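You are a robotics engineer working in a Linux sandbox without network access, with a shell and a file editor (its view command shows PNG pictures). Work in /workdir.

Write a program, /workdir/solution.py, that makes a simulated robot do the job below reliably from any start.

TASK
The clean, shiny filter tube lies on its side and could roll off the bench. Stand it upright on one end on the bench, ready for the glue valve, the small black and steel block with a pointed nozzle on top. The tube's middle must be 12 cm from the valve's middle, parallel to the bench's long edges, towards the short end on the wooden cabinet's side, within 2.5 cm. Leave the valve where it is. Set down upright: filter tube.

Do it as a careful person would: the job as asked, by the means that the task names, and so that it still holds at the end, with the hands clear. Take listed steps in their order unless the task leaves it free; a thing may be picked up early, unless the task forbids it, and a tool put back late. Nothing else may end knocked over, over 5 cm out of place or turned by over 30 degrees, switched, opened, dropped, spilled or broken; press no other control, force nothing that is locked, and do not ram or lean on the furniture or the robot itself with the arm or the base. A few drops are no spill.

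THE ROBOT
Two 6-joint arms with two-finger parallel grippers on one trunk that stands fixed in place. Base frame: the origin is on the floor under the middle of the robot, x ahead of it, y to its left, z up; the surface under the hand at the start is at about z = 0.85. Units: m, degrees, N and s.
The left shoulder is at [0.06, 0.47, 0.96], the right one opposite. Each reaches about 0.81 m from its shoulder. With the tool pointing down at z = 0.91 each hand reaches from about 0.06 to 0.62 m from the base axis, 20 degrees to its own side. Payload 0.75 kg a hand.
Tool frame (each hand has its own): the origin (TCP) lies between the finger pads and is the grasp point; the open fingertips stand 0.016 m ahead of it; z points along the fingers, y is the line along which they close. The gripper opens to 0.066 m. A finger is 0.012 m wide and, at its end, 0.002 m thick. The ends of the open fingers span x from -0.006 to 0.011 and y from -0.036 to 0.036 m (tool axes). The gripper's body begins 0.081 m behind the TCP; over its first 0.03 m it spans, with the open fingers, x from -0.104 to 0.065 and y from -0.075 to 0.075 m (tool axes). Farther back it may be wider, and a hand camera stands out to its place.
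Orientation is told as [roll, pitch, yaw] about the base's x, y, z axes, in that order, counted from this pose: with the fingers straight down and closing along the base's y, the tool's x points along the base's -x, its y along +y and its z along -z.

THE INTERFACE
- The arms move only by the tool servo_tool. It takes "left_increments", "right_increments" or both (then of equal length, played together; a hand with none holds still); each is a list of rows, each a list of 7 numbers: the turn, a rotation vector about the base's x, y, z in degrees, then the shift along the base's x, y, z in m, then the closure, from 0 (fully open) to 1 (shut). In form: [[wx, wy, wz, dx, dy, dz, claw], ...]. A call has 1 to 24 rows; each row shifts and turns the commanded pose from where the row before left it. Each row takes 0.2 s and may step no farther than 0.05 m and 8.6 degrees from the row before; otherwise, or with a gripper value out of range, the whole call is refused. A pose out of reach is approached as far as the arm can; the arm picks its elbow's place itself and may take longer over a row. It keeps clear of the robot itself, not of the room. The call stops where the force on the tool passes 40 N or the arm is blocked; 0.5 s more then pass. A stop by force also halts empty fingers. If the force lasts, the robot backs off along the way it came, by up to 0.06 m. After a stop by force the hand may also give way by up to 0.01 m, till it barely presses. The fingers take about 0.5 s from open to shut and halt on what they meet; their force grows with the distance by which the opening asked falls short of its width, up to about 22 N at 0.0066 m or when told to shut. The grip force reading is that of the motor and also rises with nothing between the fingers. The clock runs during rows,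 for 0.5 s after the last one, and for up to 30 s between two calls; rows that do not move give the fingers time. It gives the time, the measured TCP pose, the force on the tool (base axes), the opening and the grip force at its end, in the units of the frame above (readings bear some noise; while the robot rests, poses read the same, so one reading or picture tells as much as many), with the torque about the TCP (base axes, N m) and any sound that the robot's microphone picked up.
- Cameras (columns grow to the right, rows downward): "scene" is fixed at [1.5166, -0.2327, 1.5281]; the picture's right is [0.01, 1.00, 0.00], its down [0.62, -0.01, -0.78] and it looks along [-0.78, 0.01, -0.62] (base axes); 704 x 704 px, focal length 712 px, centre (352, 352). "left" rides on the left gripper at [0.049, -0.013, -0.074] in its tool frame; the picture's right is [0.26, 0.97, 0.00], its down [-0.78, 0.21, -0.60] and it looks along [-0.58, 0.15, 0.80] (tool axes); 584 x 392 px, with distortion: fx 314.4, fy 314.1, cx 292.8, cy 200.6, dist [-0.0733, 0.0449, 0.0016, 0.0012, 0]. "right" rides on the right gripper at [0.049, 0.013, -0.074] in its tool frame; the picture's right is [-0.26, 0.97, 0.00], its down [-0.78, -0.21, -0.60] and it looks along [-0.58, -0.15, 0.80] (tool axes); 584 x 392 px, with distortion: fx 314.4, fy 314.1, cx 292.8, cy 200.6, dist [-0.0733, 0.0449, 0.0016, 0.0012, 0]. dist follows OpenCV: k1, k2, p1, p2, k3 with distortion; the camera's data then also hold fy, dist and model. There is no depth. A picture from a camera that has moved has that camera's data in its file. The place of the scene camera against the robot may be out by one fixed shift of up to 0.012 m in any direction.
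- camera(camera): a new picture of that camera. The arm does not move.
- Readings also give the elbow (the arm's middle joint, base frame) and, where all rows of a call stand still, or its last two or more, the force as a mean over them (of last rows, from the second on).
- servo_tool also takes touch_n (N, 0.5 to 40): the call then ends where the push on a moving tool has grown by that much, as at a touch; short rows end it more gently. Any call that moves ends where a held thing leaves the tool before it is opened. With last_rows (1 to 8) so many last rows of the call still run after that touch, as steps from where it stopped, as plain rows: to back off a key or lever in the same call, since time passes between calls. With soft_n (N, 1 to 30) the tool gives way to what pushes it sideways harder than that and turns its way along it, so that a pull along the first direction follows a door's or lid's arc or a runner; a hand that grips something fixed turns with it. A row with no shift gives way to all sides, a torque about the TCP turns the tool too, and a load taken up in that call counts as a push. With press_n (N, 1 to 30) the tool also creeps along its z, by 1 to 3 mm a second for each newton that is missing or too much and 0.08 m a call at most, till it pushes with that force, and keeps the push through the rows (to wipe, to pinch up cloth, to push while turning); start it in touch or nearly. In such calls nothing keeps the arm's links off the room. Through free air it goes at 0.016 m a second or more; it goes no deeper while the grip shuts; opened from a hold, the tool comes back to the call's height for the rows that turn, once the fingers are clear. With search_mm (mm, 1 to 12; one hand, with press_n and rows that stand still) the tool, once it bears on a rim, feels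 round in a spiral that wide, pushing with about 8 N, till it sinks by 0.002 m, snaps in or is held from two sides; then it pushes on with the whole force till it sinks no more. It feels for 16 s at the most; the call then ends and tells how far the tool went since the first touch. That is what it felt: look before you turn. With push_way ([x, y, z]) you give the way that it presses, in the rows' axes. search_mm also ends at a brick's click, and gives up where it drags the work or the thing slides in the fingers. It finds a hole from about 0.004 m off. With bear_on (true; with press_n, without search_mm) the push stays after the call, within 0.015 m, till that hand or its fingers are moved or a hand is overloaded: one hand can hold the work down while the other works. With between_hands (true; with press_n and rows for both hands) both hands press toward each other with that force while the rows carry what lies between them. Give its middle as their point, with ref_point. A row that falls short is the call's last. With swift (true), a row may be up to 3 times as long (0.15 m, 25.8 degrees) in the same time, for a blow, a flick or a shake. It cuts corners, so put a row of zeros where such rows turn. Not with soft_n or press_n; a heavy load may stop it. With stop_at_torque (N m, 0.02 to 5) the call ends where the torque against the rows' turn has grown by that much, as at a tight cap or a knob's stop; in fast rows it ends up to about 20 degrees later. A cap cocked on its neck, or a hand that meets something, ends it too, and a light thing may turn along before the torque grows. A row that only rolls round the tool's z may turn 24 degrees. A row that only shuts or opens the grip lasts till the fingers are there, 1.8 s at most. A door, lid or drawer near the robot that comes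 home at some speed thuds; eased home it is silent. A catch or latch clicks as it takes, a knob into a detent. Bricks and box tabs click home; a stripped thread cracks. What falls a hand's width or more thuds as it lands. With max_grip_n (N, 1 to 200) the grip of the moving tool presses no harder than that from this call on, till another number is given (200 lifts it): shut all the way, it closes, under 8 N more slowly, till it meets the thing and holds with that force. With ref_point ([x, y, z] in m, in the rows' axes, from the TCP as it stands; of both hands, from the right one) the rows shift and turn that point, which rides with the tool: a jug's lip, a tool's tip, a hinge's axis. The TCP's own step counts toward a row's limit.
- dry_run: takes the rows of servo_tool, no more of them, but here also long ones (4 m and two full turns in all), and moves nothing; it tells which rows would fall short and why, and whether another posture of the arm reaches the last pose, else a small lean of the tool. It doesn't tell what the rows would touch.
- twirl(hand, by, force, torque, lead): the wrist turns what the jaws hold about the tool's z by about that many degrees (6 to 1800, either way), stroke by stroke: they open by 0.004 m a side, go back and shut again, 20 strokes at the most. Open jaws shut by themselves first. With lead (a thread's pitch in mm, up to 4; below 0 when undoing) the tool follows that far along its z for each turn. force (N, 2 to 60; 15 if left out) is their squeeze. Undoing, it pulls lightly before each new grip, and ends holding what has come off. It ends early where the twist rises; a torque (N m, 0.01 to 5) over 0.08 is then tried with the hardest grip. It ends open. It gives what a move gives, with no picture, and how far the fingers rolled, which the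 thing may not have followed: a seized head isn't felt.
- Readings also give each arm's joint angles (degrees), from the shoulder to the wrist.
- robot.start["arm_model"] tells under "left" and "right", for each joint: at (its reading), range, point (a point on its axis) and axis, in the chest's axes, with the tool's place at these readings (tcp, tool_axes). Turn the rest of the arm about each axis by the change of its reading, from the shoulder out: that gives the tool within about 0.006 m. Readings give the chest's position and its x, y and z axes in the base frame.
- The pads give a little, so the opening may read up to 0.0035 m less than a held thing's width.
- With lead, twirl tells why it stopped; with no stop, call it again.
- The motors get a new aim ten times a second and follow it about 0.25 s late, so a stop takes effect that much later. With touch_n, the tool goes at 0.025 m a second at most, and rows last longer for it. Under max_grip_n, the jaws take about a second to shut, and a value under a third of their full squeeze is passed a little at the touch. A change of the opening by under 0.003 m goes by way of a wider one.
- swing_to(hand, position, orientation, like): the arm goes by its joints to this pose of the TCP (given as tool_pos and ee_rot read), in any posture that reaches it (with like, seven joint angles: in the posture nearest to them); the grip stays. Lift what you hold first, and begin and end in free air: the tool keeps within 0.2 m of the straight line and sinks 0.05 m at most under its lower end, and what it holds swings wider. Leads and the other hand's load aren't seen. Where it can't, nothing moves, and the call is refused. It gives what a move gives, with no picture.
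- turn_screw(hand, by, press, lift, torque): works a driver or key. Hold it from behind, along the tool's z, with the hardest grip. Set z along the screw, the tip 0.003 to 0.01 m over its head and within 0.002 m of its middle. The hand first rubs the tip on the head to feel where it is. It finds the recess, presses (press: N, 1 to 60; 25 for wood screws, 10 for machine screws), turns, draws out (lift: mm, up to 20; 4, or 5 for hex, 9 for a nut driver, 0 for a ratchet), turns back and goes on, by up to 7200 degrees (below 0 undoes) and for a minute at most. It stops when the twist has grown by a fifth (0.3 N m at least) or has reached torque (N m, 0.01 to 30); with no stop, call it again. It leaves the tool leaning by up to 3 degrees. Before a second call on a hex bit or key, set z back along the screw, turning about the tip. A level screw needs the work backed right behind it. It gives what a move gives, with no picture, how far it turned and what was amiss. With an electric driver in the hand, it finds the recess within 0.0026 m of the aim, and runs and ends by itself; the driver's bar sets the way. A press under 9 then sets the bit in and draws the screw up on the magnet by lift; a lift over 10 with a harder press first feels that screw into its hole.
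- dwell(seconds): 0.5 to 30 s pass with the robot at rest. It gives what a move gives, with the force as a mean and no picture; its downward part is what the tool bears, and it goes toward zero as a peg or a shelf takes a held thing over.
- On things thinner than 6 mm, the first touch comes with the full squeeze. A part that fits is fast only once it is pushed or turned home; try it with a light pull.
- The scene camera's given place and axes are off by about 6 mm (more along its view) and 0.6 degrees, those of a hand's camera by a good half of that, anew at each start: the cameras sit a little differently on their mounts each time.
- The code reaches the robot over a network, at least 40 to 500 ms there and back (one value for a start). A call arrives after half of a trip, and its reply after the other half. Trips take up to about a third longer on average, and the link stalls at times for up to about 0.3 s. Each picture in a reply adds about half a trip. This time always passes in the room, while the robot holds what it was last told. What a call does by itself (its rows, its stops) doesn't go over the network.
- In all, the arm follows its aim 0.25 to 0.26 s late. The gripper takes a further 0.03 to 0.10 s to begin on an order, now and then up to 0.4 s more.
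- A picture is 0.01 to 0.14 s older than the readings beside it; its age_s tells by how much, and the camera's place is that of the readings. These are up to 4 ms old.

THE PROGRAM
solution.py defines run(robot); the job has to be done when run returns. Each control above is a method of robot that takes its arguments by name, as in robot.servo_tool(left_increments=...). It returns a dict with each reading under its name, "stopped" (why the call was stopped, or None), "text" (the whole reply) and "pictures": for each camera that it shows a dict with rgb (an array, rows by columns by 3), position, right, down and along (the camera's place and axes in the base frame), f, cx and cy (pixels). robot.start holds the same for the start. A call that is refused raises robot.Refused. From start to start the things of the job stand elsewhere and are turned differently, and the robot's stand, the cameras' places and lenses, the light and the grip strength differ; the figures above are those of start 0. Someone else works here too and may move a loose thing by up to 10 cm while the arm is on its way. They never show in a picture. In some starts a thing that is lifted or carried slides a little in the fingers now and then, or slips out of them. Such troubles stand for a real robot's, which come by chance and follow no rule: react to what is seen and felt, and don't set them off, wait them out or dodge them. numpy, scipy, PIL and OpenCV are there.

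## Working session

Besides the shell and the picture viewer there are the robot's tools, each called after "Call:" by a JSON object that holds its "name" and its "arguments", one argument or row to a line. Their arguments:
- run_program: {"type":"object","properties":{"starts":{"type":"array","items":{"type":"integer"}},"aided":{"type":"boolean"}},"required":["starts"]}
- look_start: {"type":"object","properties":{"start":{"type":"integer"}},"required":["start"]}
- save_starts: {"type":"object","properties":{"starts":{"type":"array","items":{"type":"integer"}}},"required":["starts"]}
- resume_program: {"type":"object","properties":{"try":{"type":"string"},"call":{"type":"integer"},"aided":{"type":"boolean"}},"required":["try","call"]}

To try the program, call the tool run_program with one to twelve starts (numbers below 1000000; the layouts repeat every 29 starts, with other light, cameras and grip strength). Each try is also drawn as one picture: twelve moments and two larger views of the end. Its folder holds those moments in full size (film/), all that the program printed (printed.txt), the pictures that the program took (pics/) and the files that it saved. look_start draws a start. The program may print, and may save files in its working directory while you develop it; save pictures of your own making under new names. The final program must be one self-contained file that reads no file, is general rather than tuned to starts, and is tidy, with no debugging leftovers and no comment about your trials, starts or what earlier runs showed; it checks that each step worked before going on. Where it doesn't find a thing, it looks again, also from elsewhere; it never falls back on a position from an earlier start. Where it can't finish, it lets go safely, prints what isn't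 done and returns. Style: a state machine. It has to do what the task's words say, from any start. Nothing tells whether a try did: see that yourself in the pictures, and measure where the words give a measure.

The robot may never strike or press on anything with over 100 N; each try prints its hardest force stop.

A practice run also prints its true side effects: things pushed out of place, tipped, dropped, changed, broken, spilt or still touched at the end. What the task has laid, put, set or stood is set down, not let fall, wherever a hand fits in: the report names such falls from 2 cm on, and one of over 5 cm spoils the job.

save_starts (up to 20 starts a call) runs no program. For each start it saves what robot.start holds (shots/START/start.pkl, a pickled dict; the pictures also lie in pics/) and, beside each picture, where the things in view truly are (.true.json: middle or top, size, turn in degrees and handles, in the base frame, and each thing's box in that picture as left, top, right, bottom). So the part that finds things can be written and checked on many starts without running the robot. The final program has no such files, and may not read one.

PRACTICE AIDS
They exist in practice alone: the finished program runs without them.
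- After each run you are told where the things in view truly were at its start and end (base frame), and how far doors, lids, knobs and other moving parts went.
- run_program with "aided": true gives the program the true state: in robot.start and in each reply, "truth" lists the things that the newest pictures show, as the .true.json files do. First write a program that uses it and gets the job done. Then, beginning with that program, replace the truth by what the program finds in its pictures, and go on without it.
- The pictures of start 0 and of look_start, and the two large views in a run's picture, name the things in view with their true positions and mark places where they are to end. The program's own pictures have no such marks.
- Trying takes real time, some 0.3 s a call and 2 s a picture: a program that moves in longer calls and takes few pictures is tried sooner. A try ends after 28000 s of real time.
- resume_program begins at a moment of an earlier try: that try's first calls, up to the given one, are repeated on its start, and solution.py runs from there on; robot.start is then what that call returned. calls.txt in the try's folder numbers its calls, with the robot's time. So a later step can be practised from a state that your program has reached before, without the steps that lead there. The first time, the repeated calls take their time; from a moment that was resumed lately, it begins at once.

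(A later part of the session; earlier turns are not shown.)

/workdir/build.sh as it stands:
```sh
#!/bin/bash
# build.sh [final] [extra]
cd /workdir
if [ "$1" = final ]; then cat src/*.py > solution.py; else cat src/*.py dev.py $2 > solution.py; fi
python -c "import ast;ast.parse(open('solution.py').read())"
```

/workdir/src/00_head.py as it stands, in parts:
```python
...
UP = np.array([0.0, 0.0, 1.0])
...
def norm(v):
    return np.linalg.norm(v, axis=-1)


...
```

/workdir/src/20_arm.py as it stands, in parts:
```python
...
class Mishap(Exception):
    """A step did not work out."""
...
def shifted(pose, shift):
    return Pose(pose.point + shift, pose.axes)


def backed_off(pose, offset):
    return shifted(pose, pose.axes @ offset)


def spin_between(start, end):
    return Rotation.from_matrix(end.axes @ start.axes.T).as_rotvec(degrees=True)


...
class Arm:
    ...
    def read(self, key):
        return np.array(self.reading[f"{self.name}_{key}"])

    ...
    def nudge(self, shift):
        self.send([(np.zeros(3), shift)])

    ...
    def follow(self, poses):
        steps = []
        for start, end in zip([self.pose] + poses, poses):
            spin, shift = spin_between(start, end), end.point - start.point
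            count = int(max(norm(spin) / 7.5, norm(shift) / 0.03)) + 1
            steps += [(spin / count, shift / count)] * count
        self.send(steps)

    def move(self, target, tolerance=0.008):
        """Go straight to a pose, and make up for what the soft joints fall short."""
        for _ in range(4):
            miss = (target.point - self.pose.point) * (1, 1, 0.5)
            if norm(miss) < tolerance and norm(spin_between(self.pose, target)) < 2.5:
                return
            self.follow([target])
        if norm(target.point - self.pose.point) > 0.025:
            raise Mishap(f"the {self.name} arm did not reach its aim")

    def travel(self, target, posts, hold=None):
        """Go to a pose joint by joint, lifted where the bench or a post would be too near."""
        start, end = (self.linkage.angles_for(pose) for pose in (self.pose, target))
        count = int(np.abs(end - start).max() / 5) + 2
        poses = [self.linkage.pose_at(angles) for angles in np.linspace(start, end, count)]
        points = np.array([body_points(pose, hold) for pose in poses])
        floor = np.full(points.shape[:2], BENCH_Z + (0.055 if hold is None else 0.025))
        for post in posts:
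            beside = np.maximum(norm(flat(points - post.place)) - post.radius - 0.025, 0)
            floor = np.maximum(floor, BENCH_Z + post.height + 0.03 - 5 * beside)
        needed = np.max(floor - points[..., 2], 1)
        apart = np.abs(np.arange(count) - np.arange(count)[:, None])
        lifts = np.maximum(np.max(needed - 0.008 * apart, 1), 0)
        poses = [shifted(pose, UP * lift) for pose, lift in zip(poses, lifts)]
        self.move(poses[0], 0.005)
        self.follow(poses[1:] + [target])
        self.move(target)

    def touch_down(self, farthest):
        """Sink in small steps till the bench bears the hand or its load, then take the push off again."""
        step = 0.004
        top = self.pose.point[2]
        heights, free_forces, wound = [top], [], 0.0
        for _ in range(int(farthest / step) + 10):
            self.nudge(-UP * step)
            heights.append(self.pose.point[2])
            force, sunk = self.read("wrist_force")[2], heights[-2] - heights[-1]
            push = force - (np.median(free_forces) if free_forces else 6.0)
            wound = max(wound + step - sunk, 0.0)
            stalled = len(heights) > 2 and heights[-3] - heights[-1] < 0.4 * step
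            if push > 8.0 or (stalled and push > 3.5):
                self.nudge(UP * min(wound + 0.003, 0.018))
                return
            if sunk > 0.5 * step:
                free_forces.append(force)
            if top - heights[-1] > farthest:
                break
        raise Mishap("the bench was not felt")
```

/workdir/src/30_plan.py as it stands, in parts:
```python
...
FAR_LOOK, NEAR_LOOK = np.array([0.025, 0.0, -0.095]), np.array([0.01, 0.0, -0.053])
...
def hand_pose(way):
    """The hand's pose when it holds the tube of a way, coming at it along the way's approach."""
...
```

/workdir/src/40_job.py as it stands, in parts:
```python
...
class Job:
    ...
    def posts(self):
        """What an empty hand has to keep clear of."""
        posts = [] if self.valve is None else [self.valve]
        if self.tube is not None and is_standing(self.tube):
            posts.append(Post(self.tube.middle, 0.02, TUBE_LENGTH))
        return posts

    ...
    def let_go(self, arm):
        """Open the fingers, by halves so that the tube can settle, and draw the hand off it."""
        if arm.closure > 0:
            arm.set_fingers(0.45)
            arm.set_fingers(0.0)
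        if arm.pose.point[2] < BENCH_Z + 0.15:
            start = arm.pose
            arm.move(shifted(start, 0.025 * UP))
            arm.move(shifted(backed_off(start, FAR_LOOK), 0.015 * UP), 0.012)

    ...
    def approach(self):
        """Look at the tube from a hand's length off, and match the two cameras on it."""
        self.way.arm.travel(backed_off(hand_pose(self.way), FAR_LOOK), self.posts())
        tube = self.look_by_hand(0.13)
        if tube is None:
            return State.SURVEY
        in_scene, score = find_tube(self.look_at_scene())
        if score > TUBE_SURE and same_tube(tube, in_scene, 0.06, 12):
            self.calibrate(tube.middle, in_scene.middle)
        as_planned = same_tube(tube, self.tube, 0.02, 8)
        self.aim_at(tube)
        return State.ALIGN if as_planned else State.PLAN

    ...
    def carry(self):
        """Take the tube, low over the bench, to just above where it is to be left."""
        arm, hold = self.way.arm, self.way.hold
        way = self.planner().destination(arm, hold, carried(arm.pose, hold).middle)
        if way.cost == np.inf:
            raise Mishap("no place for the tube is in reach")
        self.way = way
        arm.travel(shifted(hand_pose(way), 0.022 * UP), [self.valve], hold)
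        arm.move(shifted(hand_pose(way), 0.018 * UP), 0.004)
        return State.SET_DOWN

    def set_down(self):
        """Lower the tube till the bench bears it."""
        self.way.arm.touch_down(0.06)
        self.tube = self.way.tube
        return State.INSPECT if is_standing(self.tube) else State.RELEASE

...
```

View /workdir/runs/006_start4/film.png

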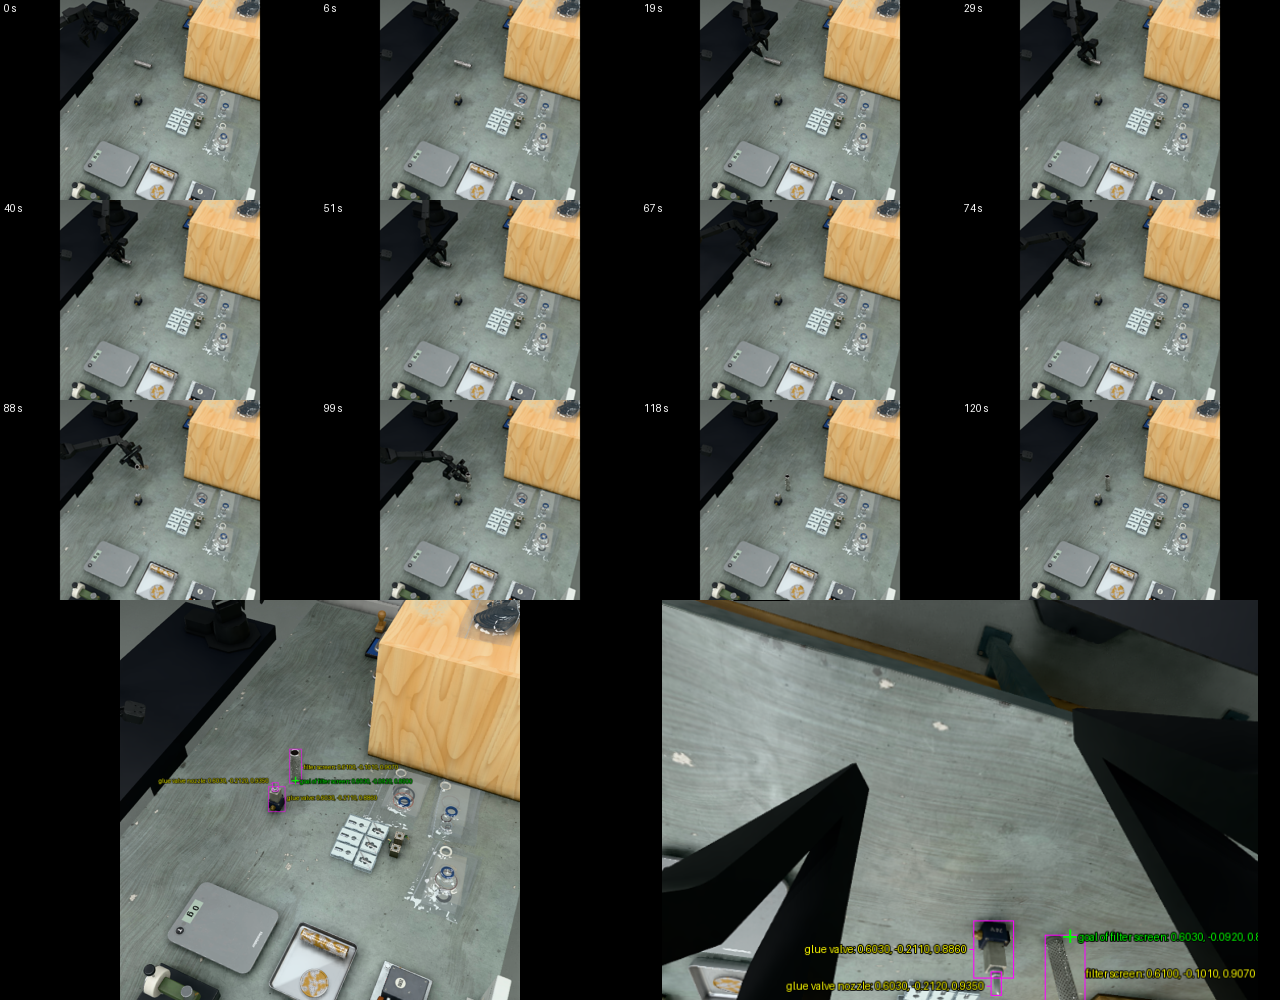

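```bash
cd /workdir; python - <<'E'
p='src/20_arm.py';s=open(p).read()
i=s.index('    def touch_down')
s=s[:i]+'''    def touch_down(self, farthest):
        """Sink in small steps till the bench bears the hand or its load, then take the push off again.

        Friction stalls the joints too, so a stall counts only once the hand has been sinking freely
        and the force has grown beyond what it was then.
        """
        step, friction, wound = 0.004, None, 0.0
        heights = [self.pose.point[2]] * 3
        while heights[0] - heights[-1] < farthest and wound < 0.07:
            self.nudge(-UP * step)
            heights.append(self.pose.point[2])
            force = self.read("wrist_force")[2]
            wound = max(wound + step - (heights[-2] - heights[-1]), 0.0)
            if friction is None and heights[-3] - heights[-1] > 1.6 * step:
                friction = max(force, 4.5)
            stalled = friction is not None and heights[-4] - heights[-1] < 0.7 * step
            if force > (friction or 6.0) + (2.5 if stalled else 7.0):
                self.nudge(UP * min(wound + 0.003, 0.018))
                return
        raise Mishap("the bench was not felt")
'''
s=s.replace('''    def move(self, target, tolerance=0.008):
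        """Go straight to a pose, and make up for what the soft joints fall short."""
        for _ in range(4):
            miss = (target.point - self.pose.point) * (1, 1, 0.5)
            if norm(miss) < tolerance and norm(spin_between(self.pose, target)) < 2.5:
                return
            self.follow([target])
        if norm(target.point - self.pose.point) > 0.025:
            raise Mishap(f"the {self.name} arm did not reach its aim")
''','''    def move(self, target, tolerance=0.008, or_above=False):
        """Go straight to a pose, and make up for what the soft joints fall short."""
        for moves_left in range(4, -1, -1):
            pose = self.pose
            aim = shifted(target, UP * max(pose.point[2] - target.point[2], 0)) if or_above else target
            miss = norm((aim.point - pose.point) * (1, 1, 0.5))
            if miss < (tolerance if moves_left else 0.02) and norm(spin_between(pose, aim)) < (2.5 if moves_left else 8):
                return
            if moves_left:
                self.follow([aim])
        raise Mishap(f"the {self.name} arm did not reach its aim")
''')
s=s.replace('''        self.move(poses[0], 0.005)
        self.follow(poses[1:] + [target])
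        self.move(target)
''','''        self.move(poses[0], 0.005, or_above=True)
        self.follow(poses[1:] + [target])
        self.move(target, 0.012, or_above=True)
''')
open(p,'w').write(s)
p='src/40_job.py';s=open(p).read()
s=s.replace('''        self.way.arm.travel(backed_off(hand_pose(self.way), FAR_LOOK), self.posts())
''','''        lookout = backed_off(hand_pose(self.way), FAR_LOOK)
        self.way.arm.travel(lookout, self.posts())
        self.way.arm.move(lookout)
''')
s=s.replace('''        arm.travel(shifted(hand_pose(way), 0.022 * UP), [self.valve], hold)
        arm.move(shifted(hand_pose(way), 0.018 * UP), 0.004)
''','''        above = shifted(hand_pose(way), 0.022 * UP)
        arm.travel(above, [self.valve], hold)
        arm.move(above, 0.004, or_above=True)
''').replace("touch_down(0.06)","touch_down(0.09)")
s=s.replace("arm.move(shifted(start, 0.025 * UP))","arm.move(shifted(start, 0.025 * UP), or_above=True)").replace("0.015 * UP), 0.012)","0.015 * UP), 0.012, or_above=True)")
open(p,'w').write(s)
E
./build.sh
```

```text
(no output)
```

Call:
{"name": "run_program", "arguments": {
  "starts": [1,2,3,8,10,17,27,28],
  "aided": true
}}

```text
start 1: the program ran to its end; ended at 72 s after 70 calls; force stops 0; side effects: none; picture: runs/007_start1/film.png
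truly, at the start (base frame, m): filter screen middle [0.443, 0.12, 0.864], turned -90.0 degrees; bench middle top [0.8, -0.13, 0.85], turned -90.0 degrees; glue valve nozzle middle [0.492, -0.053, 0.935], turned -90.0 degrees; glue valve middle [0.492, -0.052, 0.886], turned -90.0 degrees
truly, at the end (base frame, m): filter screen middle [0.492, 0.073, 0.907], turned 27.0 degrees; bench middle top [0.8, -0.13, 0.85], turned -90.0 degrees; parts scale tare button middle [0.524, -0.6, 0.869], slid to -0.0 (shut 0.0, open 0.002); glue valve nozzle middle [0.492, -0.053, 0.935], turned -90.0 degrees
truly, parts that move: parts scale tare button slides from 0 (shut) to 2 (open) mm: -0 at the start, -0 to -0 on the way, -0 at the end; discs drawer slides from 0 (shut) to 190 (open) mm: 0 at the start, 0 to 0 on the way, 0 at the end; seals drawer slides from 0 (shut) to 190 (open) mm: 0 at the start, 0 to 0 on the way, 0 at the end; needle case lid turns from 0 (shut) to 170 (open) degrees: -0 at the start, -0 to -0 on the way, -0 at the end; needles drawer slides from 0 (shut) to 190 (open) mm: 0 at the start, 0 to 0 on the way, 0 at the end; needle case lid turns from 0 (shut) to 170 (open) degrees: -0 at the start, -0 to -0 on the way, -0 at the end; needle case lid turns from 0 (shut) to 170 (open) degrees: -0 at the start, -0 to -0 on the way, -0 at the end; nozzle case lid turns from 0 (shut) to 170 (open) degrees: -0 at the start, -0 to -0 on the way, -0 at the end
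Done: the filter tube stands 2 mm from its place beside the valve.
surv plan appr alig grip carr set_ insp carr set_ insp rele surv

start 2: the program ran to its end; ended at 82 s after 71 calls; force stops 0; side effects: none; picture: runs/007_start2/film.png
truly, at the start (base frame, m): filter screen middle [0.443, 0.12, 0.864], turned -90.0 degrees; bench middle top [0.8, -0.13, 0.85], turned -90.0 degrees; glue valve nozzle middle [0.557, -0.108, 0.935], turned -90.0 degrees; glue valve middle [0.557, -0.107, 0.886], turned -90.0 degrees
truly, at the end (base frame, m): filter screen middle [0.556, 0.004, 0.907], turned 8.0 degrees; bench middle top [0.8, -0.13, 0.85], turned -90.0 degrees; parts scale tare button middle [0.524, -0.6, 0.869], slid to -0.0 (shut 0.0, open 0.002); glue valve nozzle middle [0.557, -0.108, 0.935], turned -90.0 degrees
truly, parts that move: parts scale tare button slides from 0 (shut) to 2 (open) mm: -0 at the start, -0 to -0 on the way, -0 at the end; discs drawer slides from 0 (shut) to 190 (open) mm: 0 at the start, 0 to 0 on the way, 0 at the end; seals drawer slides from 0 (shut) to 190 (open) mm: 0 at the start, 0 to 0 on the way, 0 at the end; needle case lid turns from 0 (shut) to 170 (open) degrees: -0 at the start, -0 to -0 on the way, -0 at the end; needles drawer slides from 0 (shut) to 190 (open) mm: 0 at the start, 0 to 0 on the way, 0 at the end; needle case lid turns from 0 (shut) to 170 (open) degrees: -0 at the start, -0 to -0 on the way, -0 at the end; needle case lid turns from 0 (shut) to 170 (open) degrees: -0 at the start, -0 to -0 on the way, -0 at the end; nozzle case lid turns from 0 (shut) to 170 (open) degrees: -0 at the start, -0 to -0 on the way, -0 at the end
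Done: the filter tube stands 9 mm from its place beside the valve.
surv plan appr alig grip carr set_ insp carr set_ insp rele surv

start 3: the program ran to its end; ended at 75 s after 70 calls; force stops 0; side effects: none; picture: runs/007_start3/film.png
truly, at the start (base frame, m): filter screen middle [0.493, 0.12, 0.864], turned -90.0 degrees; bench middle top [0.85, -0.13, 0.85], turned -90.0 degrees; glue valve nozzle middle [0.598, -0.086, 0.935], turned -90.0 degrees; glue valve middle [0.598, -0.085, 0.886], turned -90.0 degrees
truly, at the end (base frame, m): filter screen middle [0.6, 0.033, 0.907], turned 60.0 degrees; bench middle top [0.85, -0.13, 0.85], turned -90.0 degrees
truly, parts that move: needle case lid turns from 0 (shut) to 170 (open) degrees: -0 at the start, -0 to -0 on the way, -0 at the end; seals drawer slides from 0 (shut) to 190 (open) mm: 0 at the start, 0 to 0 on the way, 0 at the end; discs drawer slides from 0 (shut) to 190 (open) mm: 0 at the start, 0 to 0 on the way, 0 at the end; needle case lid turns from 0 (shut) to 170 (open) degrees: -0 at the start, -0 to -0 on the way, -0 at the end; needles drawer slides from 0 (shut) to 190 (open) mm: 0 at the start, 0 to 0 on the way, 0 at the end; nozzle case lid turns from 0 (shut) to 170 (open) degrees: -0 at the start, -0 to -0 on the way, -0 at the end
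Done: the filter tube stands 3 mm from its place beside the valve.
surv plan appr plan appr plan appr alig grip carr set_ insp carr set_ insp rele surv

start 8: the program ran to its end; ended at 311 s after 288 calls; force stops 0; side effects: none; picture: runs/007_start8/film.png
truly, at the start (base frame, m): filter screen middle [0.443, 0.17, 0.864], turned -90.0 degrees; bench middle top [0.8, -0.08, 0.85], turned -90.0 degrees; glue valve nozzle middle [0.483, -0.022, 0.935], turned -90.0 degrees; glue valve middle [0.483, -0.021, 0.886], turned -90.0 degrees; seals drawer middle [0.815, 0.289, 0.987], slid to 0.0 (shut 0.0, open 0.19)
truly, at the end (base frame, m): filter screen middle [0.493, 0.093, 0.907], turned -42.0 degrees; bench middle top [0.8, -0.08, 0.85], turned -90.0 degrees; parts scale tare button middle [0.524, -0.55, 0.869], slid to -0.0 (shut 0.0, open 0.002)
truly, parts that move: seals drawer slides from 0 (shut) to 190 (open) mm: 0 at the start, 0 to 0 on the way, 0 at the end; parts scale tare button slides from 0 (shut) to 2 (open) mm: -0 at the start, -0 to -0 on the way, -0 at the end; discs drawer slides from 0 (shut) to 190 (open) mm: 0 at the start, 0 to 0 on the way, 0 at the end; needles drawer slides from 0 (shut) to 190 (open) mm: 0 at the start, 0 to 0 on the way, 0 at the end; screens drawer slides from 0 (shut) to 190 (open) mm: 0 at the start, 0 to 0 on the way, 0 at the end; coils drawer slides from 0 (shut) to 190 (open) mm: 0 at the start, 0 to 0 on the way, 0 at the end; nozzles drawer slides from 0 (shut) to 190 (open) mm: 0 at the start, 0 to 0 on the way, 0 at the end; needle case lid turns from 0 (shut) to 170 (open) degrees: -0 at the start, -0 to -0 on the way, -0 at the end
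Done: the filter tube stands 11 mm from its place beside the valve.
surv plan appr plan appr alig plan appr plan appr plan appr alig grip carr set_ insp carr set_ rele surv plan appr plan appr alig grip carr set_ insp carr set_ rele surv plan appr plan appr alig grip carr set_ insp carr set_ rele surv plan appr alig grip carr set_ insp carr set_ insp rele surv

start 10: the program ran to its end; ended at 151 s after 125 calls; force stops 0; side effects: none; picture: runs/007_start10/film.png
truly, at the start (base frame, m): filter screen middle [0.493, 0.12, 0.864], turned -90.0 degrees; bench middle top [0.85, -0.13, 0.85], turned -90.0 degrees; rubber stamp middle [0.57, 0.78, 0.889], turned -85.0 degrees; ink pad middle [0.65, 0.645, 0.858], turned -90.0 degrees; stock card middle [0.66, 0.775, 0.85], its own corners [[0.62, 0.837, 0.85], [0.624, 0.71, 0.85], [0.7, 0.713, 0.85], [0.696, 0.84, 0.85]], 100% lying open; glue valve nozzle middle [0.579, -0.288, 0.935], turned -90.0 degrees; glue valve middle [0.579, -0.287, 0.886], turned -90.0 degrees
truly, at the end (base frame, m): filter screen middle [0.584, -0.161, 0.907], turned 111.0 degrees; bench middle top [0.85, -0.13, 0.85], turned -90.0 degrees; glue valve nozzle middle [0.579, -0.288, 0.935], turned -90.0 degrees; glue valve middle [0.579, -0.287, 0.886], turned -90.0 degrees
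truly, parts that move: discs drawer slides from 0 (shut) to 190 (open) mm: 0 at the start, 0 to 0 on the way, 0 at the end; seals drawer slides from 0 (shut) to 190 (open) mm: 0 at the start, 0 to 0 on the way, 0 at the end; needle case lid turns from 0 (shut) to 170 (open) degrees: -0 at the start, -0 to -0 on the way, -0 at the end; needles drawer slides from 0 (shut) to 190 (open) mm: 0 at the start, 0 to 0 on the way, 0 at the end; needle case lid turns from 0 (shut) to 170 (open) degrees: -0 at the start, -0 to -0 on the way, -0 at the end; needle case lid turns from 0 (shut) to 170 (open) degrees: -0 at the start, -0 to -0 on the way, -0 at the end; needle case lid turns from 0 (shut) to 170 (open) degrees: -0 at the start, -0 to -0 on the way, -0 at the end; nozzle case lid turns from 0 (shut) to 170 (open) degrees: -0 at the start, -0 to -0 on the way, -0 at the end
Done: the filter tube stands 6 mm from its place beside the valve.
surv plan appr plan appr alig grip carr set_ rele surv plan appr alig grip carr set_ insp carr set_ insp rele surv

start 17: the program ran to its end; ended at 58 s after 54 calls; force stops 0; side effects: none; picture: runs/007_start17/film.png
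truly, at the start (base frame, m): filter screen middle [0.493, 0.17, 0.864], turned -90.0 degrees; bench middle top [0.85, -0.08, 0.85], turned -90.0 degrees; glue valve nozzle middle [0.606, -0.159, 0.935], turned -90.0 degrees; glue valve middle [0.606, -0.158, 0.886], turned -90.0 degrees
truly, at the end (base frame, m): filter screen middle [0.613, -0.034, 0.907], turned 35.0 degrees; bench middle top [0.85, -0.08, 0.85], turned -90.0 degrees; parts scale tare button middle [0.574, -0.55, 0.869], slid to -0.0 (shut 0.0, open 0.002)
truly, parts that move: parts scale tare button slides from 0 (shut) to 2 (open) mm: -0 at the start, -0 to -0 on the way, -0 at the end; discs drawer slides from 0 (shut) to 190 (open) mm: 0 at the start, 0 to 0 on the way, 0 at the end; seals drawer slides from 0 (shut) to 190 (open) mm: 0 at the start, 0 to 0 on the way, 0 at the end; needles drawer slides from 0 (shut) to 190 (open) mm: 0 at the start, 0 to 0 on the way, 0 at the end; needle case lid turns from 0 (shut) to 170 (open) degrees: -0 at the start, -0 to -0 on the way, -0 at the end; needle case lid turns from 0 (shut) to 170 (open) degrees: -0 at the start, -0 to -0 on the way, -0 at the end; needle case lid turns from 0 (shut) to 170 (open) degrees: -0 at the start, -0 to -0 on the way, -0 at the end; nozzle case lid turns from 0 (shut) to 170 (open) degrees: -0 at the start, -0 to -0 on the way, -0 at the end
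Done: the filter tube stands 8 mm from its place beside the valve.
surv plan appr plan appr plan appr alig grip carr set_ insp rele surv

start 27: the program ran to its end; ended at 109 s after 77 calls; force stops 0; side effects: none; picture: runs/007_start27/film.png
truly, at the start (base frame, m): filter screen middle [0.493, 0.07, 0.864], turned -90.0 degrees; bench middle top [0.85, -0.18, 0.85], turned -90.0 degrees; glue valve nozzle middle [0.523, -0.201, 0.935], turned -90.0 degrees; glue valve middle [0.523, -0.2, 0.886], turned -90.0 degrees
truly, at the end (base frame, m): filter screen middle [0.526, -0.085, 0.907], turned 74.0 degrees; bench middle top [0.85, -0.18, 0.85], turned -90.0 degrees; glue valve nozzle middle [0.523, -0.201, 0.935], turned -90.0 degrees; glue valve middle [0.523, -0.2, 0.886], turned -90.0 degrees
truly, parts that move: discs drawer slides from 0 (shut) to 190 (open) mm: 0 at the start, 0 to 0 on the way, 0 at the end; seals drawer slides from 0 (shut) to 190 (open) mm: 0 at the start, 0 to 0 on the way, 0 at the end; needle case lid turns from 0 (shut) to 170 (open) degrees: -0 at the start, -0 to -0 on the way, -0 at the end; needle case lid turns from 0 (shut) to 170 (open) degrees: -0 at the start, -0 to -0 on the way, -0 at the end; needle case lid turns from 0 (shut) to 170 (open) degrees: -0 at the start, -0 to -0 on the way, -0 at the end; nozzle case lid turns from 0 (shut) to 170 (open) degrees: -0 at the start, -0 to -0 on the way, -0 at the end; needle case lid turns from 0 (shut) to 170 (open) degrees: -0 at the start, -0 to -0 on the way, -0 at the end
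Done: the filter tube stands 6 mm from its place beside the valve.
surv plan appr alig grip carr set_ insp carr set_ insp rele surv

start 28: the program ran to its end; ended at 203 s after 162 calls; force stops 0; side effects: none; picture: runs/007_start28/film.png
truly, at the start (base frame, m): filter screen middle [0.443, 0.12, 0.864], turned -90.0 degrees; bench middle top [0.8, -0.13, 0.85], turned -90.0 degrees; glue valve nozzle middle [0.614, -0.194, 0.935], turned -90.0 degrees; glue valve middle [0.614, -0.193, 0.886], turned -90.0 degrees
truly, at the end (base frame, m): filter screen middle [0.611, -0.07, 0.907], turned 56.0 degrees; bench middle top [0.8, -0.13, 0.85], turned -90.0 degrees; parts scale tare button middle [0.524, -0.6, 0.869], slid to -0.0 (shut 0.0, open 0.002)
truly, parts that move: parts scale tare button slides from 0 (shut) to 2 (open) mm: -0 at the start, -0 to -0 on the way, -0 at the end; discs drawer slides from 0 (shut) to 190 (open) mm: 0 at the start, 0 to 0 on the way, 0 at the end; seals drawer slides from 0 (shut) to 190 (open) mm: 0 at the start, 0 to 0 on the way, 0 at the end; needle case lid turns from 0 (shut) to 170 (open) degrees: -0 at the start, -0 to -0 on the way, -0 at the end; needles drawer slides from 0 (shut) to 190 (open) mm: 0 at the start, 0 to 0 on the way, 0 at the end; needle case lid turns from 0 (shut) to 170 (open) degrees: -0 at the start, -0 to -0 on the way, -0 at the end; needle case lid turns from 0 (shut) to 170 (open) degrees: -0 at the start, -0 to -0 on the way, -0 at the end; needle case lid turns from 0 (shut) to 170 (open) degrees: -0 at the start, -0 to -0 on the way, -0 at the end
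Done: the filter tube stands 4 mm from its place beside the valve.
surv plan appr alig grip carr set_ rele surv plan appr alig grip carr set_ insp carr set_ rele surv plan appr plan appr alig grip carr set_ insp rele surv
```

```bash
cd /workdir; python show.py 007_start8 007_start28 | cut -c1-330
```

```text
runs/007_start8
  SURVEY T(443 170 14) y0 t90 valve (450 -25) 0.92; _tube (411 169 14) yaw-1 tilt0 0.88;
  PLAN left c0.4 th52 (411 169 14) yaw-1 tilt0 az-180
  APPROACH T(443 170 14) y0 t90 _hand (462 152 16) yaw-4 tilt5 0.63; T(443 170 14) y0 t90 valve (451 -25) 0.91; _tube (411 169 14) yaw-1 tilt0 0.88; shift(52 -17)
  PLAN left c0.5 th52 (462 152 16) yaw-4 tilt0 az-180
  APPROACH T(443 170 14) y0 t90 _hand (461 157 13) yaw-5 tilt5 0.72; T(443 170 14) y0 t90 valve (502 -42) 0.91; _tube (462 152 14) yaw-1 tilt0 0.88; shift(50 -12)
  ALIGN T(458 240 15) y85 t90 _hand (510 186 -0) yaw61 tilt-1 0.36;
  PLAN left c0.6 th52 (461 157 13) yaw-5 tilt0 az-180
  APPROACH T(468 263 15) y85 t90 _hand (548 255 -2) yaw73 tilt0 0.44; T(468 263 15) y85 t90 valve (500 -37) 0.92; _tube (482 250 14) yaw88 tilt0 0.40; shift(50 -12)
  PLAN left c2.8 th60 (548 255 -2) yaw73 tilt0 az-180
  APPROACH T(468 263 15) y85 t90 _hand (460 246 -7) yaw88 tilt0 0.45; T(468 263 15) y85 t90 valve (501 -37) 0.91; _tube (490 247 14) yaw69 tilt0 0.40; shift(50 -12)
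  PLAN left c2.4 th60 (460 246 -7) yaw88 tilt0 az-180
  APPROACH T(468 263 15) y85 t90 _hand (467 249 -3) yaw82 tilt0 0.78; T(468 263 15) y85 t90 valve (501 -37) 0.91; _tube (483 250 14) yaw88 tilt0 0.39; shift(50 -12)
  ALIGN T(468 263 15) y85 t90 _hand (466 250 -0) yaw83 tilt1 0.78;
  GRIP 20.1/4 18.3/6 13.7/5 13.3/11 12.9/15 | #32 t40 p(471 270 13) w27.4 T(475 262 15) y82 t90
  CARRY left c0.4 th60 (501 83 57) lean0 az-1 | #36 t48 p(496 82 120) w27.4 T(510 98 109) y20 t178
  SET_DOWN 116.3/5 113.0/5 108.2/5 104.4/4 100.2/5 96.0/6 92.4/6 87.7/5 83.3/4 79.5/5 75.2/5 71.1/5 67.6/5 67.3/7 67.1/9 66.4/10 | #53 t61 p(496 84 66) w27.6 T(511 100 57) y19 t179
  INSPECT T(511 100 57) y19 t179 valve (501 -37) 0.91; _foot (526 85 58) lean3 0.69; shift(24 -13)
  CARRY left c3.8 th63 (450 90 14) yaw-30 tilt0 az-180 | #59 t74 p(441 95 51) w27.9 T(451 98 44) y-25 t98
  SET_DOWN 51.4/-1 49.7/-0 49.0/1 47.9/3 46.4/3 46.4/4 44.8/5 41.6/6 37.4/5 32.6/5 28.3/6 26.2/7 22.6/7 21.0/10 21.1/13 | #75 t87 p(443 95 21) w27.5 T(454 99 14) y-27 t90
  RELEASE | #81 t95 p(233 367 234) w65.6 T(454 100 15) y-27 t90
  SURVEY T(454 100 15) y-27 t90 valve (475 -38) 0.91; _tube (445 84 14) yaw-27 tilt-0 0.90;
  PLAN left c0.5 th60 (445 84 14) yaw-27 tilt-0 az-180
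  APPROACH T(454 100 15) y-27 t90 _hand (468 83 14) yaw-31 tilt5 0.81; T(454 100 15) y-27 t90 valve (475 -38) 0.92; _tube (445 83 14) yaw-27 tilt-0 0.89; shift(47 -13)
  PLAN left c0.4 th60 (468 83 14) yaw-31 tilt0 az-180
  APPROACH T(454 100 15) y-27 t90 _hand (467 86 13) yaw-31 tilt5 0.80; T(454 100 15) y-27 t90 valve (498 -37) 0.91; _tube (468 83 14) yaw-27 tilt-0 0.89; shift(46 -10)
  ALIGN T(454 100 15) y-27 t90 _hand (459 89 15) yaw-31 tilt3 0.84;
  GRIP 32.8/3 30.4/4 28.3/7 25.1/6 22.2/8 22.0/13 | #100 t113 p(442 97 22) w27.6 T(455 101 15) y-27 t90
  CARRY left c0.3 th60 (497 85 57) lean0 az-1 | #104 t121 p(495 85 115) w27.6 T(508 101 102) y20 t175
  SET_DOWN 111.3/0 110.3/2 110.2/3 110.0/6 106.1/5 100.8/5 97.0/5 93.3/5 88.4/4 84.9/4 80.3/4 77.4/5 73.6/5 69.4/5 68.5/7 68.5/8 68.3/9 | #122 t134 p(494 84 68) w27.6 T(508 100 57) y19 t178
  INSPECT T(508 100 57) y19 t178 valve (497 -35) 0.92; _foot (520 86 58) lean4 0.73; shift(23 -13)
  CARRY left c3.8 th65 (480 90 14) yaw-30 tilt0 az-180 | #128 t147 p(471 94 54) w27.6 T(481 96 46) y-26 t99
  SET_DOWN 51.9/1 50.6/1 49.1/2 47.7/3 47.4/5 45.8/6 43.0/6 38.4/6 34.3/6 30.2/5 28.0/6 24.4/6 21.1/8 20.9/11 20.7/14 | #144 t159 p(474 94 21) w27.5 T(485 97 14) y-28 t90
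  RELEASE | #150 t169 p(236 369 237) w65.6 T(487 101 14) y-28 t90
  SURVEY T(487 101 14) y-28 t90 valve (473 -37) 0.91; _tube (479 84 14) yaw-29 tilt-0 0.83;
  PLAN left c0.4 th60 (479 84 14) yaw-29 tilt-0 az-180
  APPROACH T(487 101 14) y-28 t90 _hand (501 84 14) yaw-33 tilt5 0.79; T(487 101 14) y-28 t90 valve (473 -37) 0.91; _tube (479 84 14) yaw-29 tilt-0 0.84; shift(45 -13)
  PLAN left c0.8 th60 (501 84 14) yaw-33 tilt0 az-180
  APPROACH T(487 101 14) y-28 t90 _hand (501 86 11) yaw-32 tilt5 0.81; T(487 101 14) y-28 t90 valve (496 -38) 0.91; _tube (501 84 14) yaw-29 tilt-0 0.82; shift(45 -10)
  ALIGN T(487 101 14) y-28 t90 _hand (497 88 11) yaw-32 tilt5 0.83;
  GRIP 30.6/4 28.6/6 26.1/6 22.7/7 21.9/14 | #168 t186 p(483 99 22) w27.1 T(489 106 14) y-27 t90
  CARRY left c0.3 th60 (495 85 57) lean0 az-1 | #173 t198 p(491 85 114) w27.1 T(505 101 108) y37 t174
  SET_DOWN 111.2/1 111.0/3 109.5/4 108.9/5 106.1/4 102.0/5 97.4/5 93.9/5 90.4/5 86.5/4 82.5/5 78.9/5 75.4/5 70.2/4 66.1/6 61.8/5 61.5/7 61.1/9 60.9/10 | #193 t213 p(489 84 60) w27.1 T(504 101 57) y36 t178
  INSPECT T(504 101 57) y36 t178 valve (495 -35) 0.91; _foot (516 87 58) lean3 0.66; shift(22 -13)
  CARRY left c3.8 th64 (390 90 14) yaw90 tilt0 az-180 | #198 t222 p(389 93 56) w27.1 T(391 94 55) y-87 t93
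  SET_DOWN 55.0/0 54.0/2 52.3/2 52.2/5 50.2/5 47.4/5 42.4/6 38.6/6 34.4/5 30.5/6 26.6/5 22.5/6 18.5/6 16.2/7 15.5/10 15.4/14 | #215 t235 p(390 93 15) w27.1 T(393 93 14) y-89 t90
  RELEASE | #221 t244 p(238 370 237) w65.8 T(396 93 15) y-89 t90
  SURVEY T(396 93 15) y-89 t90 valve (473 -38) 0.91; _tube (381 76 14) yaw88 tilt0 0.61;
  PLAN left c0.4 th52 (381 76 14) yaw88 tilt0 az-180
  APPROACH T(396 93 15) y-89 t90 _hand (396 78 -3) yaw88 tilt0 0.80; T(396 93 15) y-89 t90 valve (473 -38) 0.91; _tube (380 76 14) yaw89 tilt0 0.61; shift(38 -11)
  ALIGN T(396 93 15) y-89 t90 _hand (392 84 3) yaw88 tilt2 0.83;
  GRIP 18.4/4 15.6/3 13.5/5 13.1/6 12.8/13 | #236 t259 p(394 100 13) w27.8 T(399 93 15) y-89 t90
  CARRY left c0.3 th52 (489 84 57) lean0 az-2 | #240 t267 p(486 82 120) w27.8 T(498 96 109) y49 t178
  SET_DOWN 117.8/4 115.3/6 110.8/6 106.4/6 103.2/6 98.9/5 94.6/4 90.4/5 87.1/6 82.2/5 78.4/5 72.9/6 69.7/5 67.4/7 67.2/8 67.1/10 | #257 t280 p(485 82 67) w27.8 T(498 97 57) y50 t179
  INSPECT T(498 97 57) y50 t178 valve (489 -36) 0.91; _foot (502 82 57) lean1 0.74; shift(25 -12)
  CARRY left c0.1 th53 (476 84 57) lean0 az-3 | #261 t283 p(475 83 100) w27.8 T(488 98 90) y48 t177
  SET_DOWN 100.3/0 99.6/2 98.8/3 98.3/4 97.4/4 93.7/6 89.8/6 86.2/5 82.1/5 77.5/5 74.3/4 69.7/5 66.6/6 66.5/7 66.2/10 65.7/12 | #278 t296 p(475 80 66) w27.9 T(490 95 58) y49 t176
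  INSPECT T(490 95 58) y49 t176 valve (476 -36) 0.92; _foot (479 80 58) lean2 0.65; shift(25 -12)
  RELEASE | #287 t311 p(232 371 238) w65.7 T(493 93 57) y48 t180
  SURVEY T(493 93 57) y48 t180 valve (476 -36) 0.91; _tube (485 78 57) lean0 0.71;
runs/007_start28
  SURVEY T(443 120 14) y0 t90 valve (628 -183) 0.96; _tube (458 135 14) yaw0 tilt0 0.65;
  PLAN left c5.1 th52 (458 135 14) yaw0 tilt0 az-180
  APPROACH T(443 120 14) y0 t90 _hand (456 121 13) yaw-2 tilt3 0.82; T(443 120 14) y0 t90 valve (628 -184) 0.95; _tube (458 135 14) yaw0 tilt0 0.66; shift(-1 -14)
  ALIGN T(443 120 14) y0 t90 _hand (451 122 16) yaw-1 tilt2 0.74;
  GRIP 36.1/3 32.7/4 29.3/4 26.8/5 23.3/6 21.2/8 21.1/13 | #17 t22 p(433 120 20) w27.5 T(443 121 15) y0 t90
  CARRY left c4.3 th52 (390 -30 14) yaw0 tilt0 az-180 | #21 t28 p(369 -30 57) w27.5 T(379 -30 51) y2 t90
  SET_DOWN 55.4/1 53.3/4 51.6/6 48.3/5 44.1/6 39.5/5 36.2/5 32.2/5 27.7/5 23.3/4 20.3/4 20.5/9 20.5/12 | #35 t40 p(369 -31 20) w27.5 T(378 -30 15) y1 t90
  RELEASE | #41 t52 p(232 370 242) w65.4 T(378 -45 15) y1 t90
  SURVEY T(378 -45 15) y1 t90 valve (627 -198) 0.95; _tube (392 -44 14) yaw1 tilt0 0.64;
  PLAN right c0.9 th60 (392 -44 14) yaw1 tilt0 az-180
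  APPROACH T(378 -45 15) y1 t90 _hand (395 -39 18) yaw4 tilt5 0.86; T(378 -45 15) y1 t90 valve (627 -198) 0.95; _tube (392 -44 14) yaw1 tilt0 0.62; shift(1 -9)
  ALIGN T(378 -45 15) y1 t90 _hand (385 -40 19) yaw4 tilt3 0.88;
  GRIP 35.0/2 32.8/5 30.4/4 26.8/6 24.4/9 24.3/15 | #57 t71 p(365 -38 24) w28.3 T(378 -44 15) y0 t90
  CARRY right c0.7 th60 (629 -73 57) lean0 az5 | #63 t84 p(627 -72 102) w28.0 T(631 -82 80) y-43 t8
  SET_DOWN 101.1/-4 100.0/-3 96.0/-3 96.5/-1 94.5/-2 95.0/-0 95.3/2 96.0/4 92.4/3 90.5/3 90.9/5 87.0/4 84.1/5 80.5/6 80.5/7 80.5/9 80.5/10 | #81 t100 p(626 -74 80) w28.1 T(631 -85 58) y-43 t6
  INSPECT T(631 -85 58) y-43 t6 valve (395 -232) 0.58; _foot (650 -57 59) lean20 0.53; shift(-20 -33)
  CARRY right c4.4 th71 (450 -90 14) yaw-90 tilt0 az-180 | #87 t112 p(451 -113 60) w27.8 T(458 -99 59) y56 t82
  SET_DOWN 57.1/-2 53.9/-1 53.7/0 53.0/0 51.4/2 49.3/2 48.6/5 47.2/4 45.5/6 42.6/6 38.5/5 35.2/6 31.2/6 26.7/5 23.0/6 19.7/7 16.0/6 14.8/10 14.5/14 | #107 t130 p(452 -114 15) w27.8 T(460 -101 15) y64 t89
  RELEASE | #113 t141 p(235 -371 237) w65.6 T(456 -99 15) y65 t90
  SURVEY T(456 -99 15) y65 t90 valve (608 -217) 0.95; _tube (451 -119 14) yaw65 tilt0 0.85;
  PLAN right c0.5 th60 (451 -119 14) yaw65 tilt0 az-180
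  APPROACH T(456 -99 15) y65 t90 _hand (450 -93 -3) yaw69 tilt-2 0.91; T(456 -99 15) y65 t90 valve (609 -209) 0.90; _tube (451 -119 14) yaw65 tilt0 0.88; shift(-21 -7)
  PLAN right c0.8 th60 (450 -93 -3) yaw69 tilt-0 az-180
  APPROACH T(456 -99 15) y65 t90 _hand (452 -93 -1) yaw68 tilt-1 0.89; T(456 -99 15) y65 t90 valve (608 -183) 0.90; _tube (450 -93 14) yaw65 tilt0 0.88; shift(-20 -7)
  ALIGN T(456 -99 15) y65 t90 _hand (452 -91 2) yaw69 tilt-1 0.92;
  GRIP 19.2/4 16.0/4 14.6/5 14.0/9 14.0/13 | #131 t160 p(448 -106 14) w27.6 T(459 -100 15) y66 t90
  CARRY right c0.5 th60 (610 -63 57) lean0 az7 | #136 t172 p(607 -63 112) w27.6 T(612 -73 94) y-35 t3
  SET_DOWN 110.2/2 109.7/3 108.1/4 107.4/5 104.7/5 101.6/5 97.4/4 93.0/6 89.1/4 84.7/5 81.2/5 76.1/5 76.3/7 76.3/9 75.9/9 | #152 t186 p(605 -61 76) w27.5 T(611 -72 57) y-34 t2
  INSPECT T(611 -72 57) y-34 t2 valve (608 -183) 0.67; _foot (608 -66 58) lean2 0.76; shift(-20 -7)
  RELEASE | #161 t202 p(232 -371 246) w65.5 T(611 -70 57) y-34 t0
  SURVEY T(611 -70 57) y-34 t0 valve (610 -183) 0.90; _tube (606 -63 57) lean0 0.82;
```

```bash
cd /workdir; python show.py 007_start1 007_start2 007_start3 007_start10 007_start17 007_start27 | grep -E "runs|GRIP|CARRY|SET_|INSP|RELE" | cut -c1-300
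```

```text
runs/007_start1
  GRIP 27.5/3 26.1/4 23.5/5 19.6/6 16.4/6 15.8/10 15.4/13 | #17 t19 p(421 108 16) w27.7 T(443 110 14) y2 t90
  CARRY left c0.2 th52 (495 62 57) lean0 az-73 | #21 t27 p(496 66 116) w27.6 T(493 58 96) y-64 t5
  SET_DOWN 113.4/4 113.4/6 110.7/5 107.0/5 103.0/6 99.7/5 95.5/6 91.2/5 88.1/6 84.2/5 79.8/6 77.2/6 76.7/9 76.2/10 76.2/12 | #37 t40 p(493 65 75) w27.8 T(489 57 57) y-64 t2
  INSPECT T(489 57 57) y-64 t2 valve (497 -58) 0.92; _foot (495 45 58) lean2 0.71; shift(12 19)
  CARRY left c0.0 th50 (494 77 57) lean0 az-72 | #42 t44 p(494 81 106) w27.7 T(492 74 87) y-63 t0
  SET_DOWN 103.7/-2 102.6/-0 102.4/1 102.1/1 101.9/3 99.4/3 99.4/6 96.4/4 92.8/5 89.2/6 85.2/6 80.8/5 77.6/5 74.8/6 74.3/8 74.1/10 73.4/11 | #60 t59 p(494 84 73) w27.8 T(491 75 57) y-63 t2
  INSPECT T(491 75 57) y-63 t3 valve (496 -43) 0.91; _foot (494 80 58) lean2 0.69; shift(12 19)
  RELEASE | #69 t72 p(232 371 239) w65.5 T(492 73 57) y-63 t0
runs/007_start2
  GRIP 21.3/4 20.0/4 17.0/6 17.0/10 16.8/16 | #15 t19 p(439 129 16) w27.6 T(443 123 14) y0 t90
  CARRY left c0.2 th52 (579 19 57) lean0 az-61 | #20 t30 p(578 22 99) w27.6 T(584 2 91) y-70 t2
  SET_DOWN 97.5/2 94.2/1 94.2/2 93.1/3 91.6/4 89.8/4 87.9/4 86.8/4 83.0/5 79.3/6 75.3/5 71.1/5 68.1/5 65.7/6 65.5/8 64.9/8 64.7/9 | #38 t46 p(580 22 65) w27.6 T(585 2 57) y-70 t1
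  INSPECT T(585 2 57) y-70 t1 valve (580 -101) 0.75; _foot (607 11 57) lean2 0.82; shift(-6 11)
  CARRY left c0.1 th54 (554 28 57) lean0 az-72 | #43 t51 p(554 32 92) w27.6 T(556 9 85) y-80 t4
  SET_DOWN 90.3/-3 88.8/-2 89.4/-1 89.0/1 88.8/2 85.3/2 84.2/3 84.5/4 84.1/4 80.2/5 76.3/4 71.9/4 67.5/5 65.2/5 65.0/8 64.6/8 64.2/10 | #61 t67 p(552 33 65) w27.6 T(554 10 58) y-80 t6
  INSPECT T(554 10 58) y-80 t6 valve (555 -92) 0.75; _foot (551 27 58) lean3 0.63; shift(-6 11)
  RELEASE | #70 t82 p(232 371 240) w65.8 T(556 4 57) y-82 t0
runs/007_start3
  GRIP 20.6/4 18.0/4 15.0/5 13.2/8 13.0/14 | #21 t23 p(388 121 13) w27.3 T(409 116 15) y2 t90
  CARRY left c0.2 th52 (600 43 57) lean0 az-58 | #26 t34 p(599 47 100) w27.3 T(595 36 76) y-28 t3
  SET_DOWN 96.4/1 92.7/0 93.0/1 92.4/3 91.7/4 87.4/4 86.8/4 85.0/4 81.1/5 80.8/7 80.8/8 80.5/8 | #39 t45 p(599 47 81) w27.3 T(595 35 57) y-28 t2
  INSPECT T(595 35 57) y-28 t2 valve (601 -78) 0.85; _foot (594 42 58) lean4 0.82; shift(-1 42)
  CARRY left c0.1 th54 (606 44 57) lean0 az-58 | #44 t49 p(602 46 105) w27.4 T(598 34 81) y-30 t2
  SET_DOWN 104.0/-2 103.8/0 101.9/0 99.3/1 97.4/2 98.0/3 95.1/2 95.1/4 93.3/4 91.2/5 87.8/5 82.5/4 80.6/6 80.4/7 80.3/8 | #60 t62 p(602 48 80) w27.4 T(597 33 58) y-30 t3
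  INSPECT T(597 33 58) y-30 t3 valve (606 -76) 0.85; _foot (602 44 57) lean2 0.80; shift(-1 42)
  RELEASE | #69 t74 p(232 371 246) w66.1 T(600 33 57) y-30 t0
runs/007_start10
  GRIP 35.1/3 32.4/5 30.2/6 26.2/5 23.4/6 20.8/10 20.7/12 20.5/16 | #22 t31 p(475 106 21) w27.5 T(493 116 15) y2 t90
  CARRY left c3.6 th52 (420 90 14) yaw30 tilt0 az-180 | #26 t37 p(400 78 62) w27.5 T(415 94 58) y34 t91
  SET_DOWN 60.9/4 58.7/5 54.7/5 50.4/5 46.4/5 41.7/5 38.6/5 34.8/5 30.7/5 26.1/5 22.3/5 19.2/6 18.9/10 18.8/13 | #41 t50 p(401 77 19) w27.4 T(416 94 15) y34 t90
  RELEASE | #48 t63 p(232 371 243) w65.4 T(415 96 15) y34 t90
  GRIP 27.8/3 24.6/4 22.6/5 19.7/7 17.4/8 17.3/10 17.2/13 16.8/15 | #67 t85 p(414 82 16) w27.2 T(419 91 15) y35 t90
  CARRY right c0.4 th52 (586 -160 57) lean0 az-10 | #73 t96 p(583 -162 108) w27.6 T(587 -159 101) y18 t2
  SET_DOWN 107.1/-2 106.1/-1 104.5/-0 103.3/0 101.9/1 100.4/2 98.6/4 99.3/5 97.9/6 93.8/5 89.4/5 85.4/6 82.0/5 77.5/6 74.0/5 69.6/4 66.2/5 65.2/7 65.0/8 64.8/10 | #94 t115 p(584 -163 65) w27.6 T(587 -158 57) y19 t2
  INSPECT T(587 -158 57) y19 t2 valve (586 -280) 0.85; _foot (594 -156 58) lean3 0.75; shift(12 -14)
  CARRY right c0.3 th55 (579 -168 57) lean0 az-10 | #98 t119 p(578 -168 100) w27.6 T(582 -164 93) y20 t4
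  SET_DOWN 99.5/-1 99.4/1 99.3/2 99.3/3 97.8/5 95.5/6 91.0/5 86.8/5 82.9/4 79.7/5 75.5/4 71.6/5 67.3/6 64.9/6 64.8/7 64.6/10 | #115 t134 p(578 -166 64) w27.2 T(581 -161 58) y21 t3
  INSPECT T(581 -161 58) y21 t3 valve (580 -287) 0.85; _foot (582 -165 58) lean3 0.71; shift(12 -14)
  RELEASE | #124 t150 p(232 -370 242) w66.3 T(584 -161 57) y21 t0
runs/007_start17
  GRIP 19.0/3 16.2/5 15.9/9 15.9/12 | #20 t21 p(530 180 16) w28.0 T(544 171 15) y1 t90
  CARRY left c1.6 th60 (615 -26 57) lean0 az-62 | #26 t31 p(613 -22 99) w28.0 T(610 -33 81) y-57 t2
  SET_DOWN 95.6/-4 92.1/-3 88.9/-4 84.2/-5 84.1/-4 83.8/-3 83.3/-2 80.3/-2 80.9/-0 79.2/0 76.7/1 75.8/1 76.3/3 76.7/4 75.7/5 75.6/6 75.6/8 | #44 t45 p(613 -20 76) w28.0 T(609 -32 58) y-56 t4
  INSPECT T(609 -32 58) y-56 t4 valve (614 -146) 0.88; _foot (615 -19 58) lean2 0.72; shift(12 19)
  RELEASE | #53 t58 p(232 371 250) w65.6 T(613 -34 57) y-55 t0
runs/007_start27
  GRIP 35.9/3 33.1/6 30.3/5 26.5/5 22.6/6 19.1/7 18.9/13 | #17 t24 p(472 67 19) w27.5 T(493 68 14) y2 t90
  CARRY left c0.8 th60 (525 -83 57) lean0 az-30 | #23 t39 p(521 -82 102) w27.5 T(525 -85 80) y-16 t1
  SET_DOWN 100.0/-5 98.4/-4 99.1/-2 97.4/-2 95.6/-2 93.8/-1 93.3/-1 92.1/1 90.5/2 91.0/3 89.9/3 89.6/4 86.9/5 83.0/4 79.2/5 78.4/6 78.1/7 77.9/9 | #42 t60 p(522 -82 78) w27.5 T(527 -86 58) y-16 t3
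  INSPECT T(527 -86 58) y-16 t3 valve (525 -203) 0.92; _foot (530 -88 58) lean3 0.77; shift(8 2)
  CARRY left c0.4 th60 (522 -80 57) lean0 az-30 | #47 t67 p(519 -80 106) w27.5 T(523 -83 85) y-16 t2
  SET_DOWN 107.3/-4 107.3/-3 105.7/-2 104.0/-0 101.5/-1 101.4/-0 101.3/2 101.0/2 100.7/2 100.2/4 96.6/5 94.9/4 90.1/4 86.4/4 82.1/5 78.4/6 78.2/7 78.1/9 77.8/9 | #67 t89 p(519 -80 78) w27.5 T(524 -85 58) y-17 t3
  INSPECT T(523 -84 58) y-17 t3 valve (521 -200) 0.92; _foot (523 -84 58) lean3 0.75; shift(8 2)
  RELEASE | #76 t108 p(231 372 249) w65.5 T(526 -85 57) y-16 t0
```

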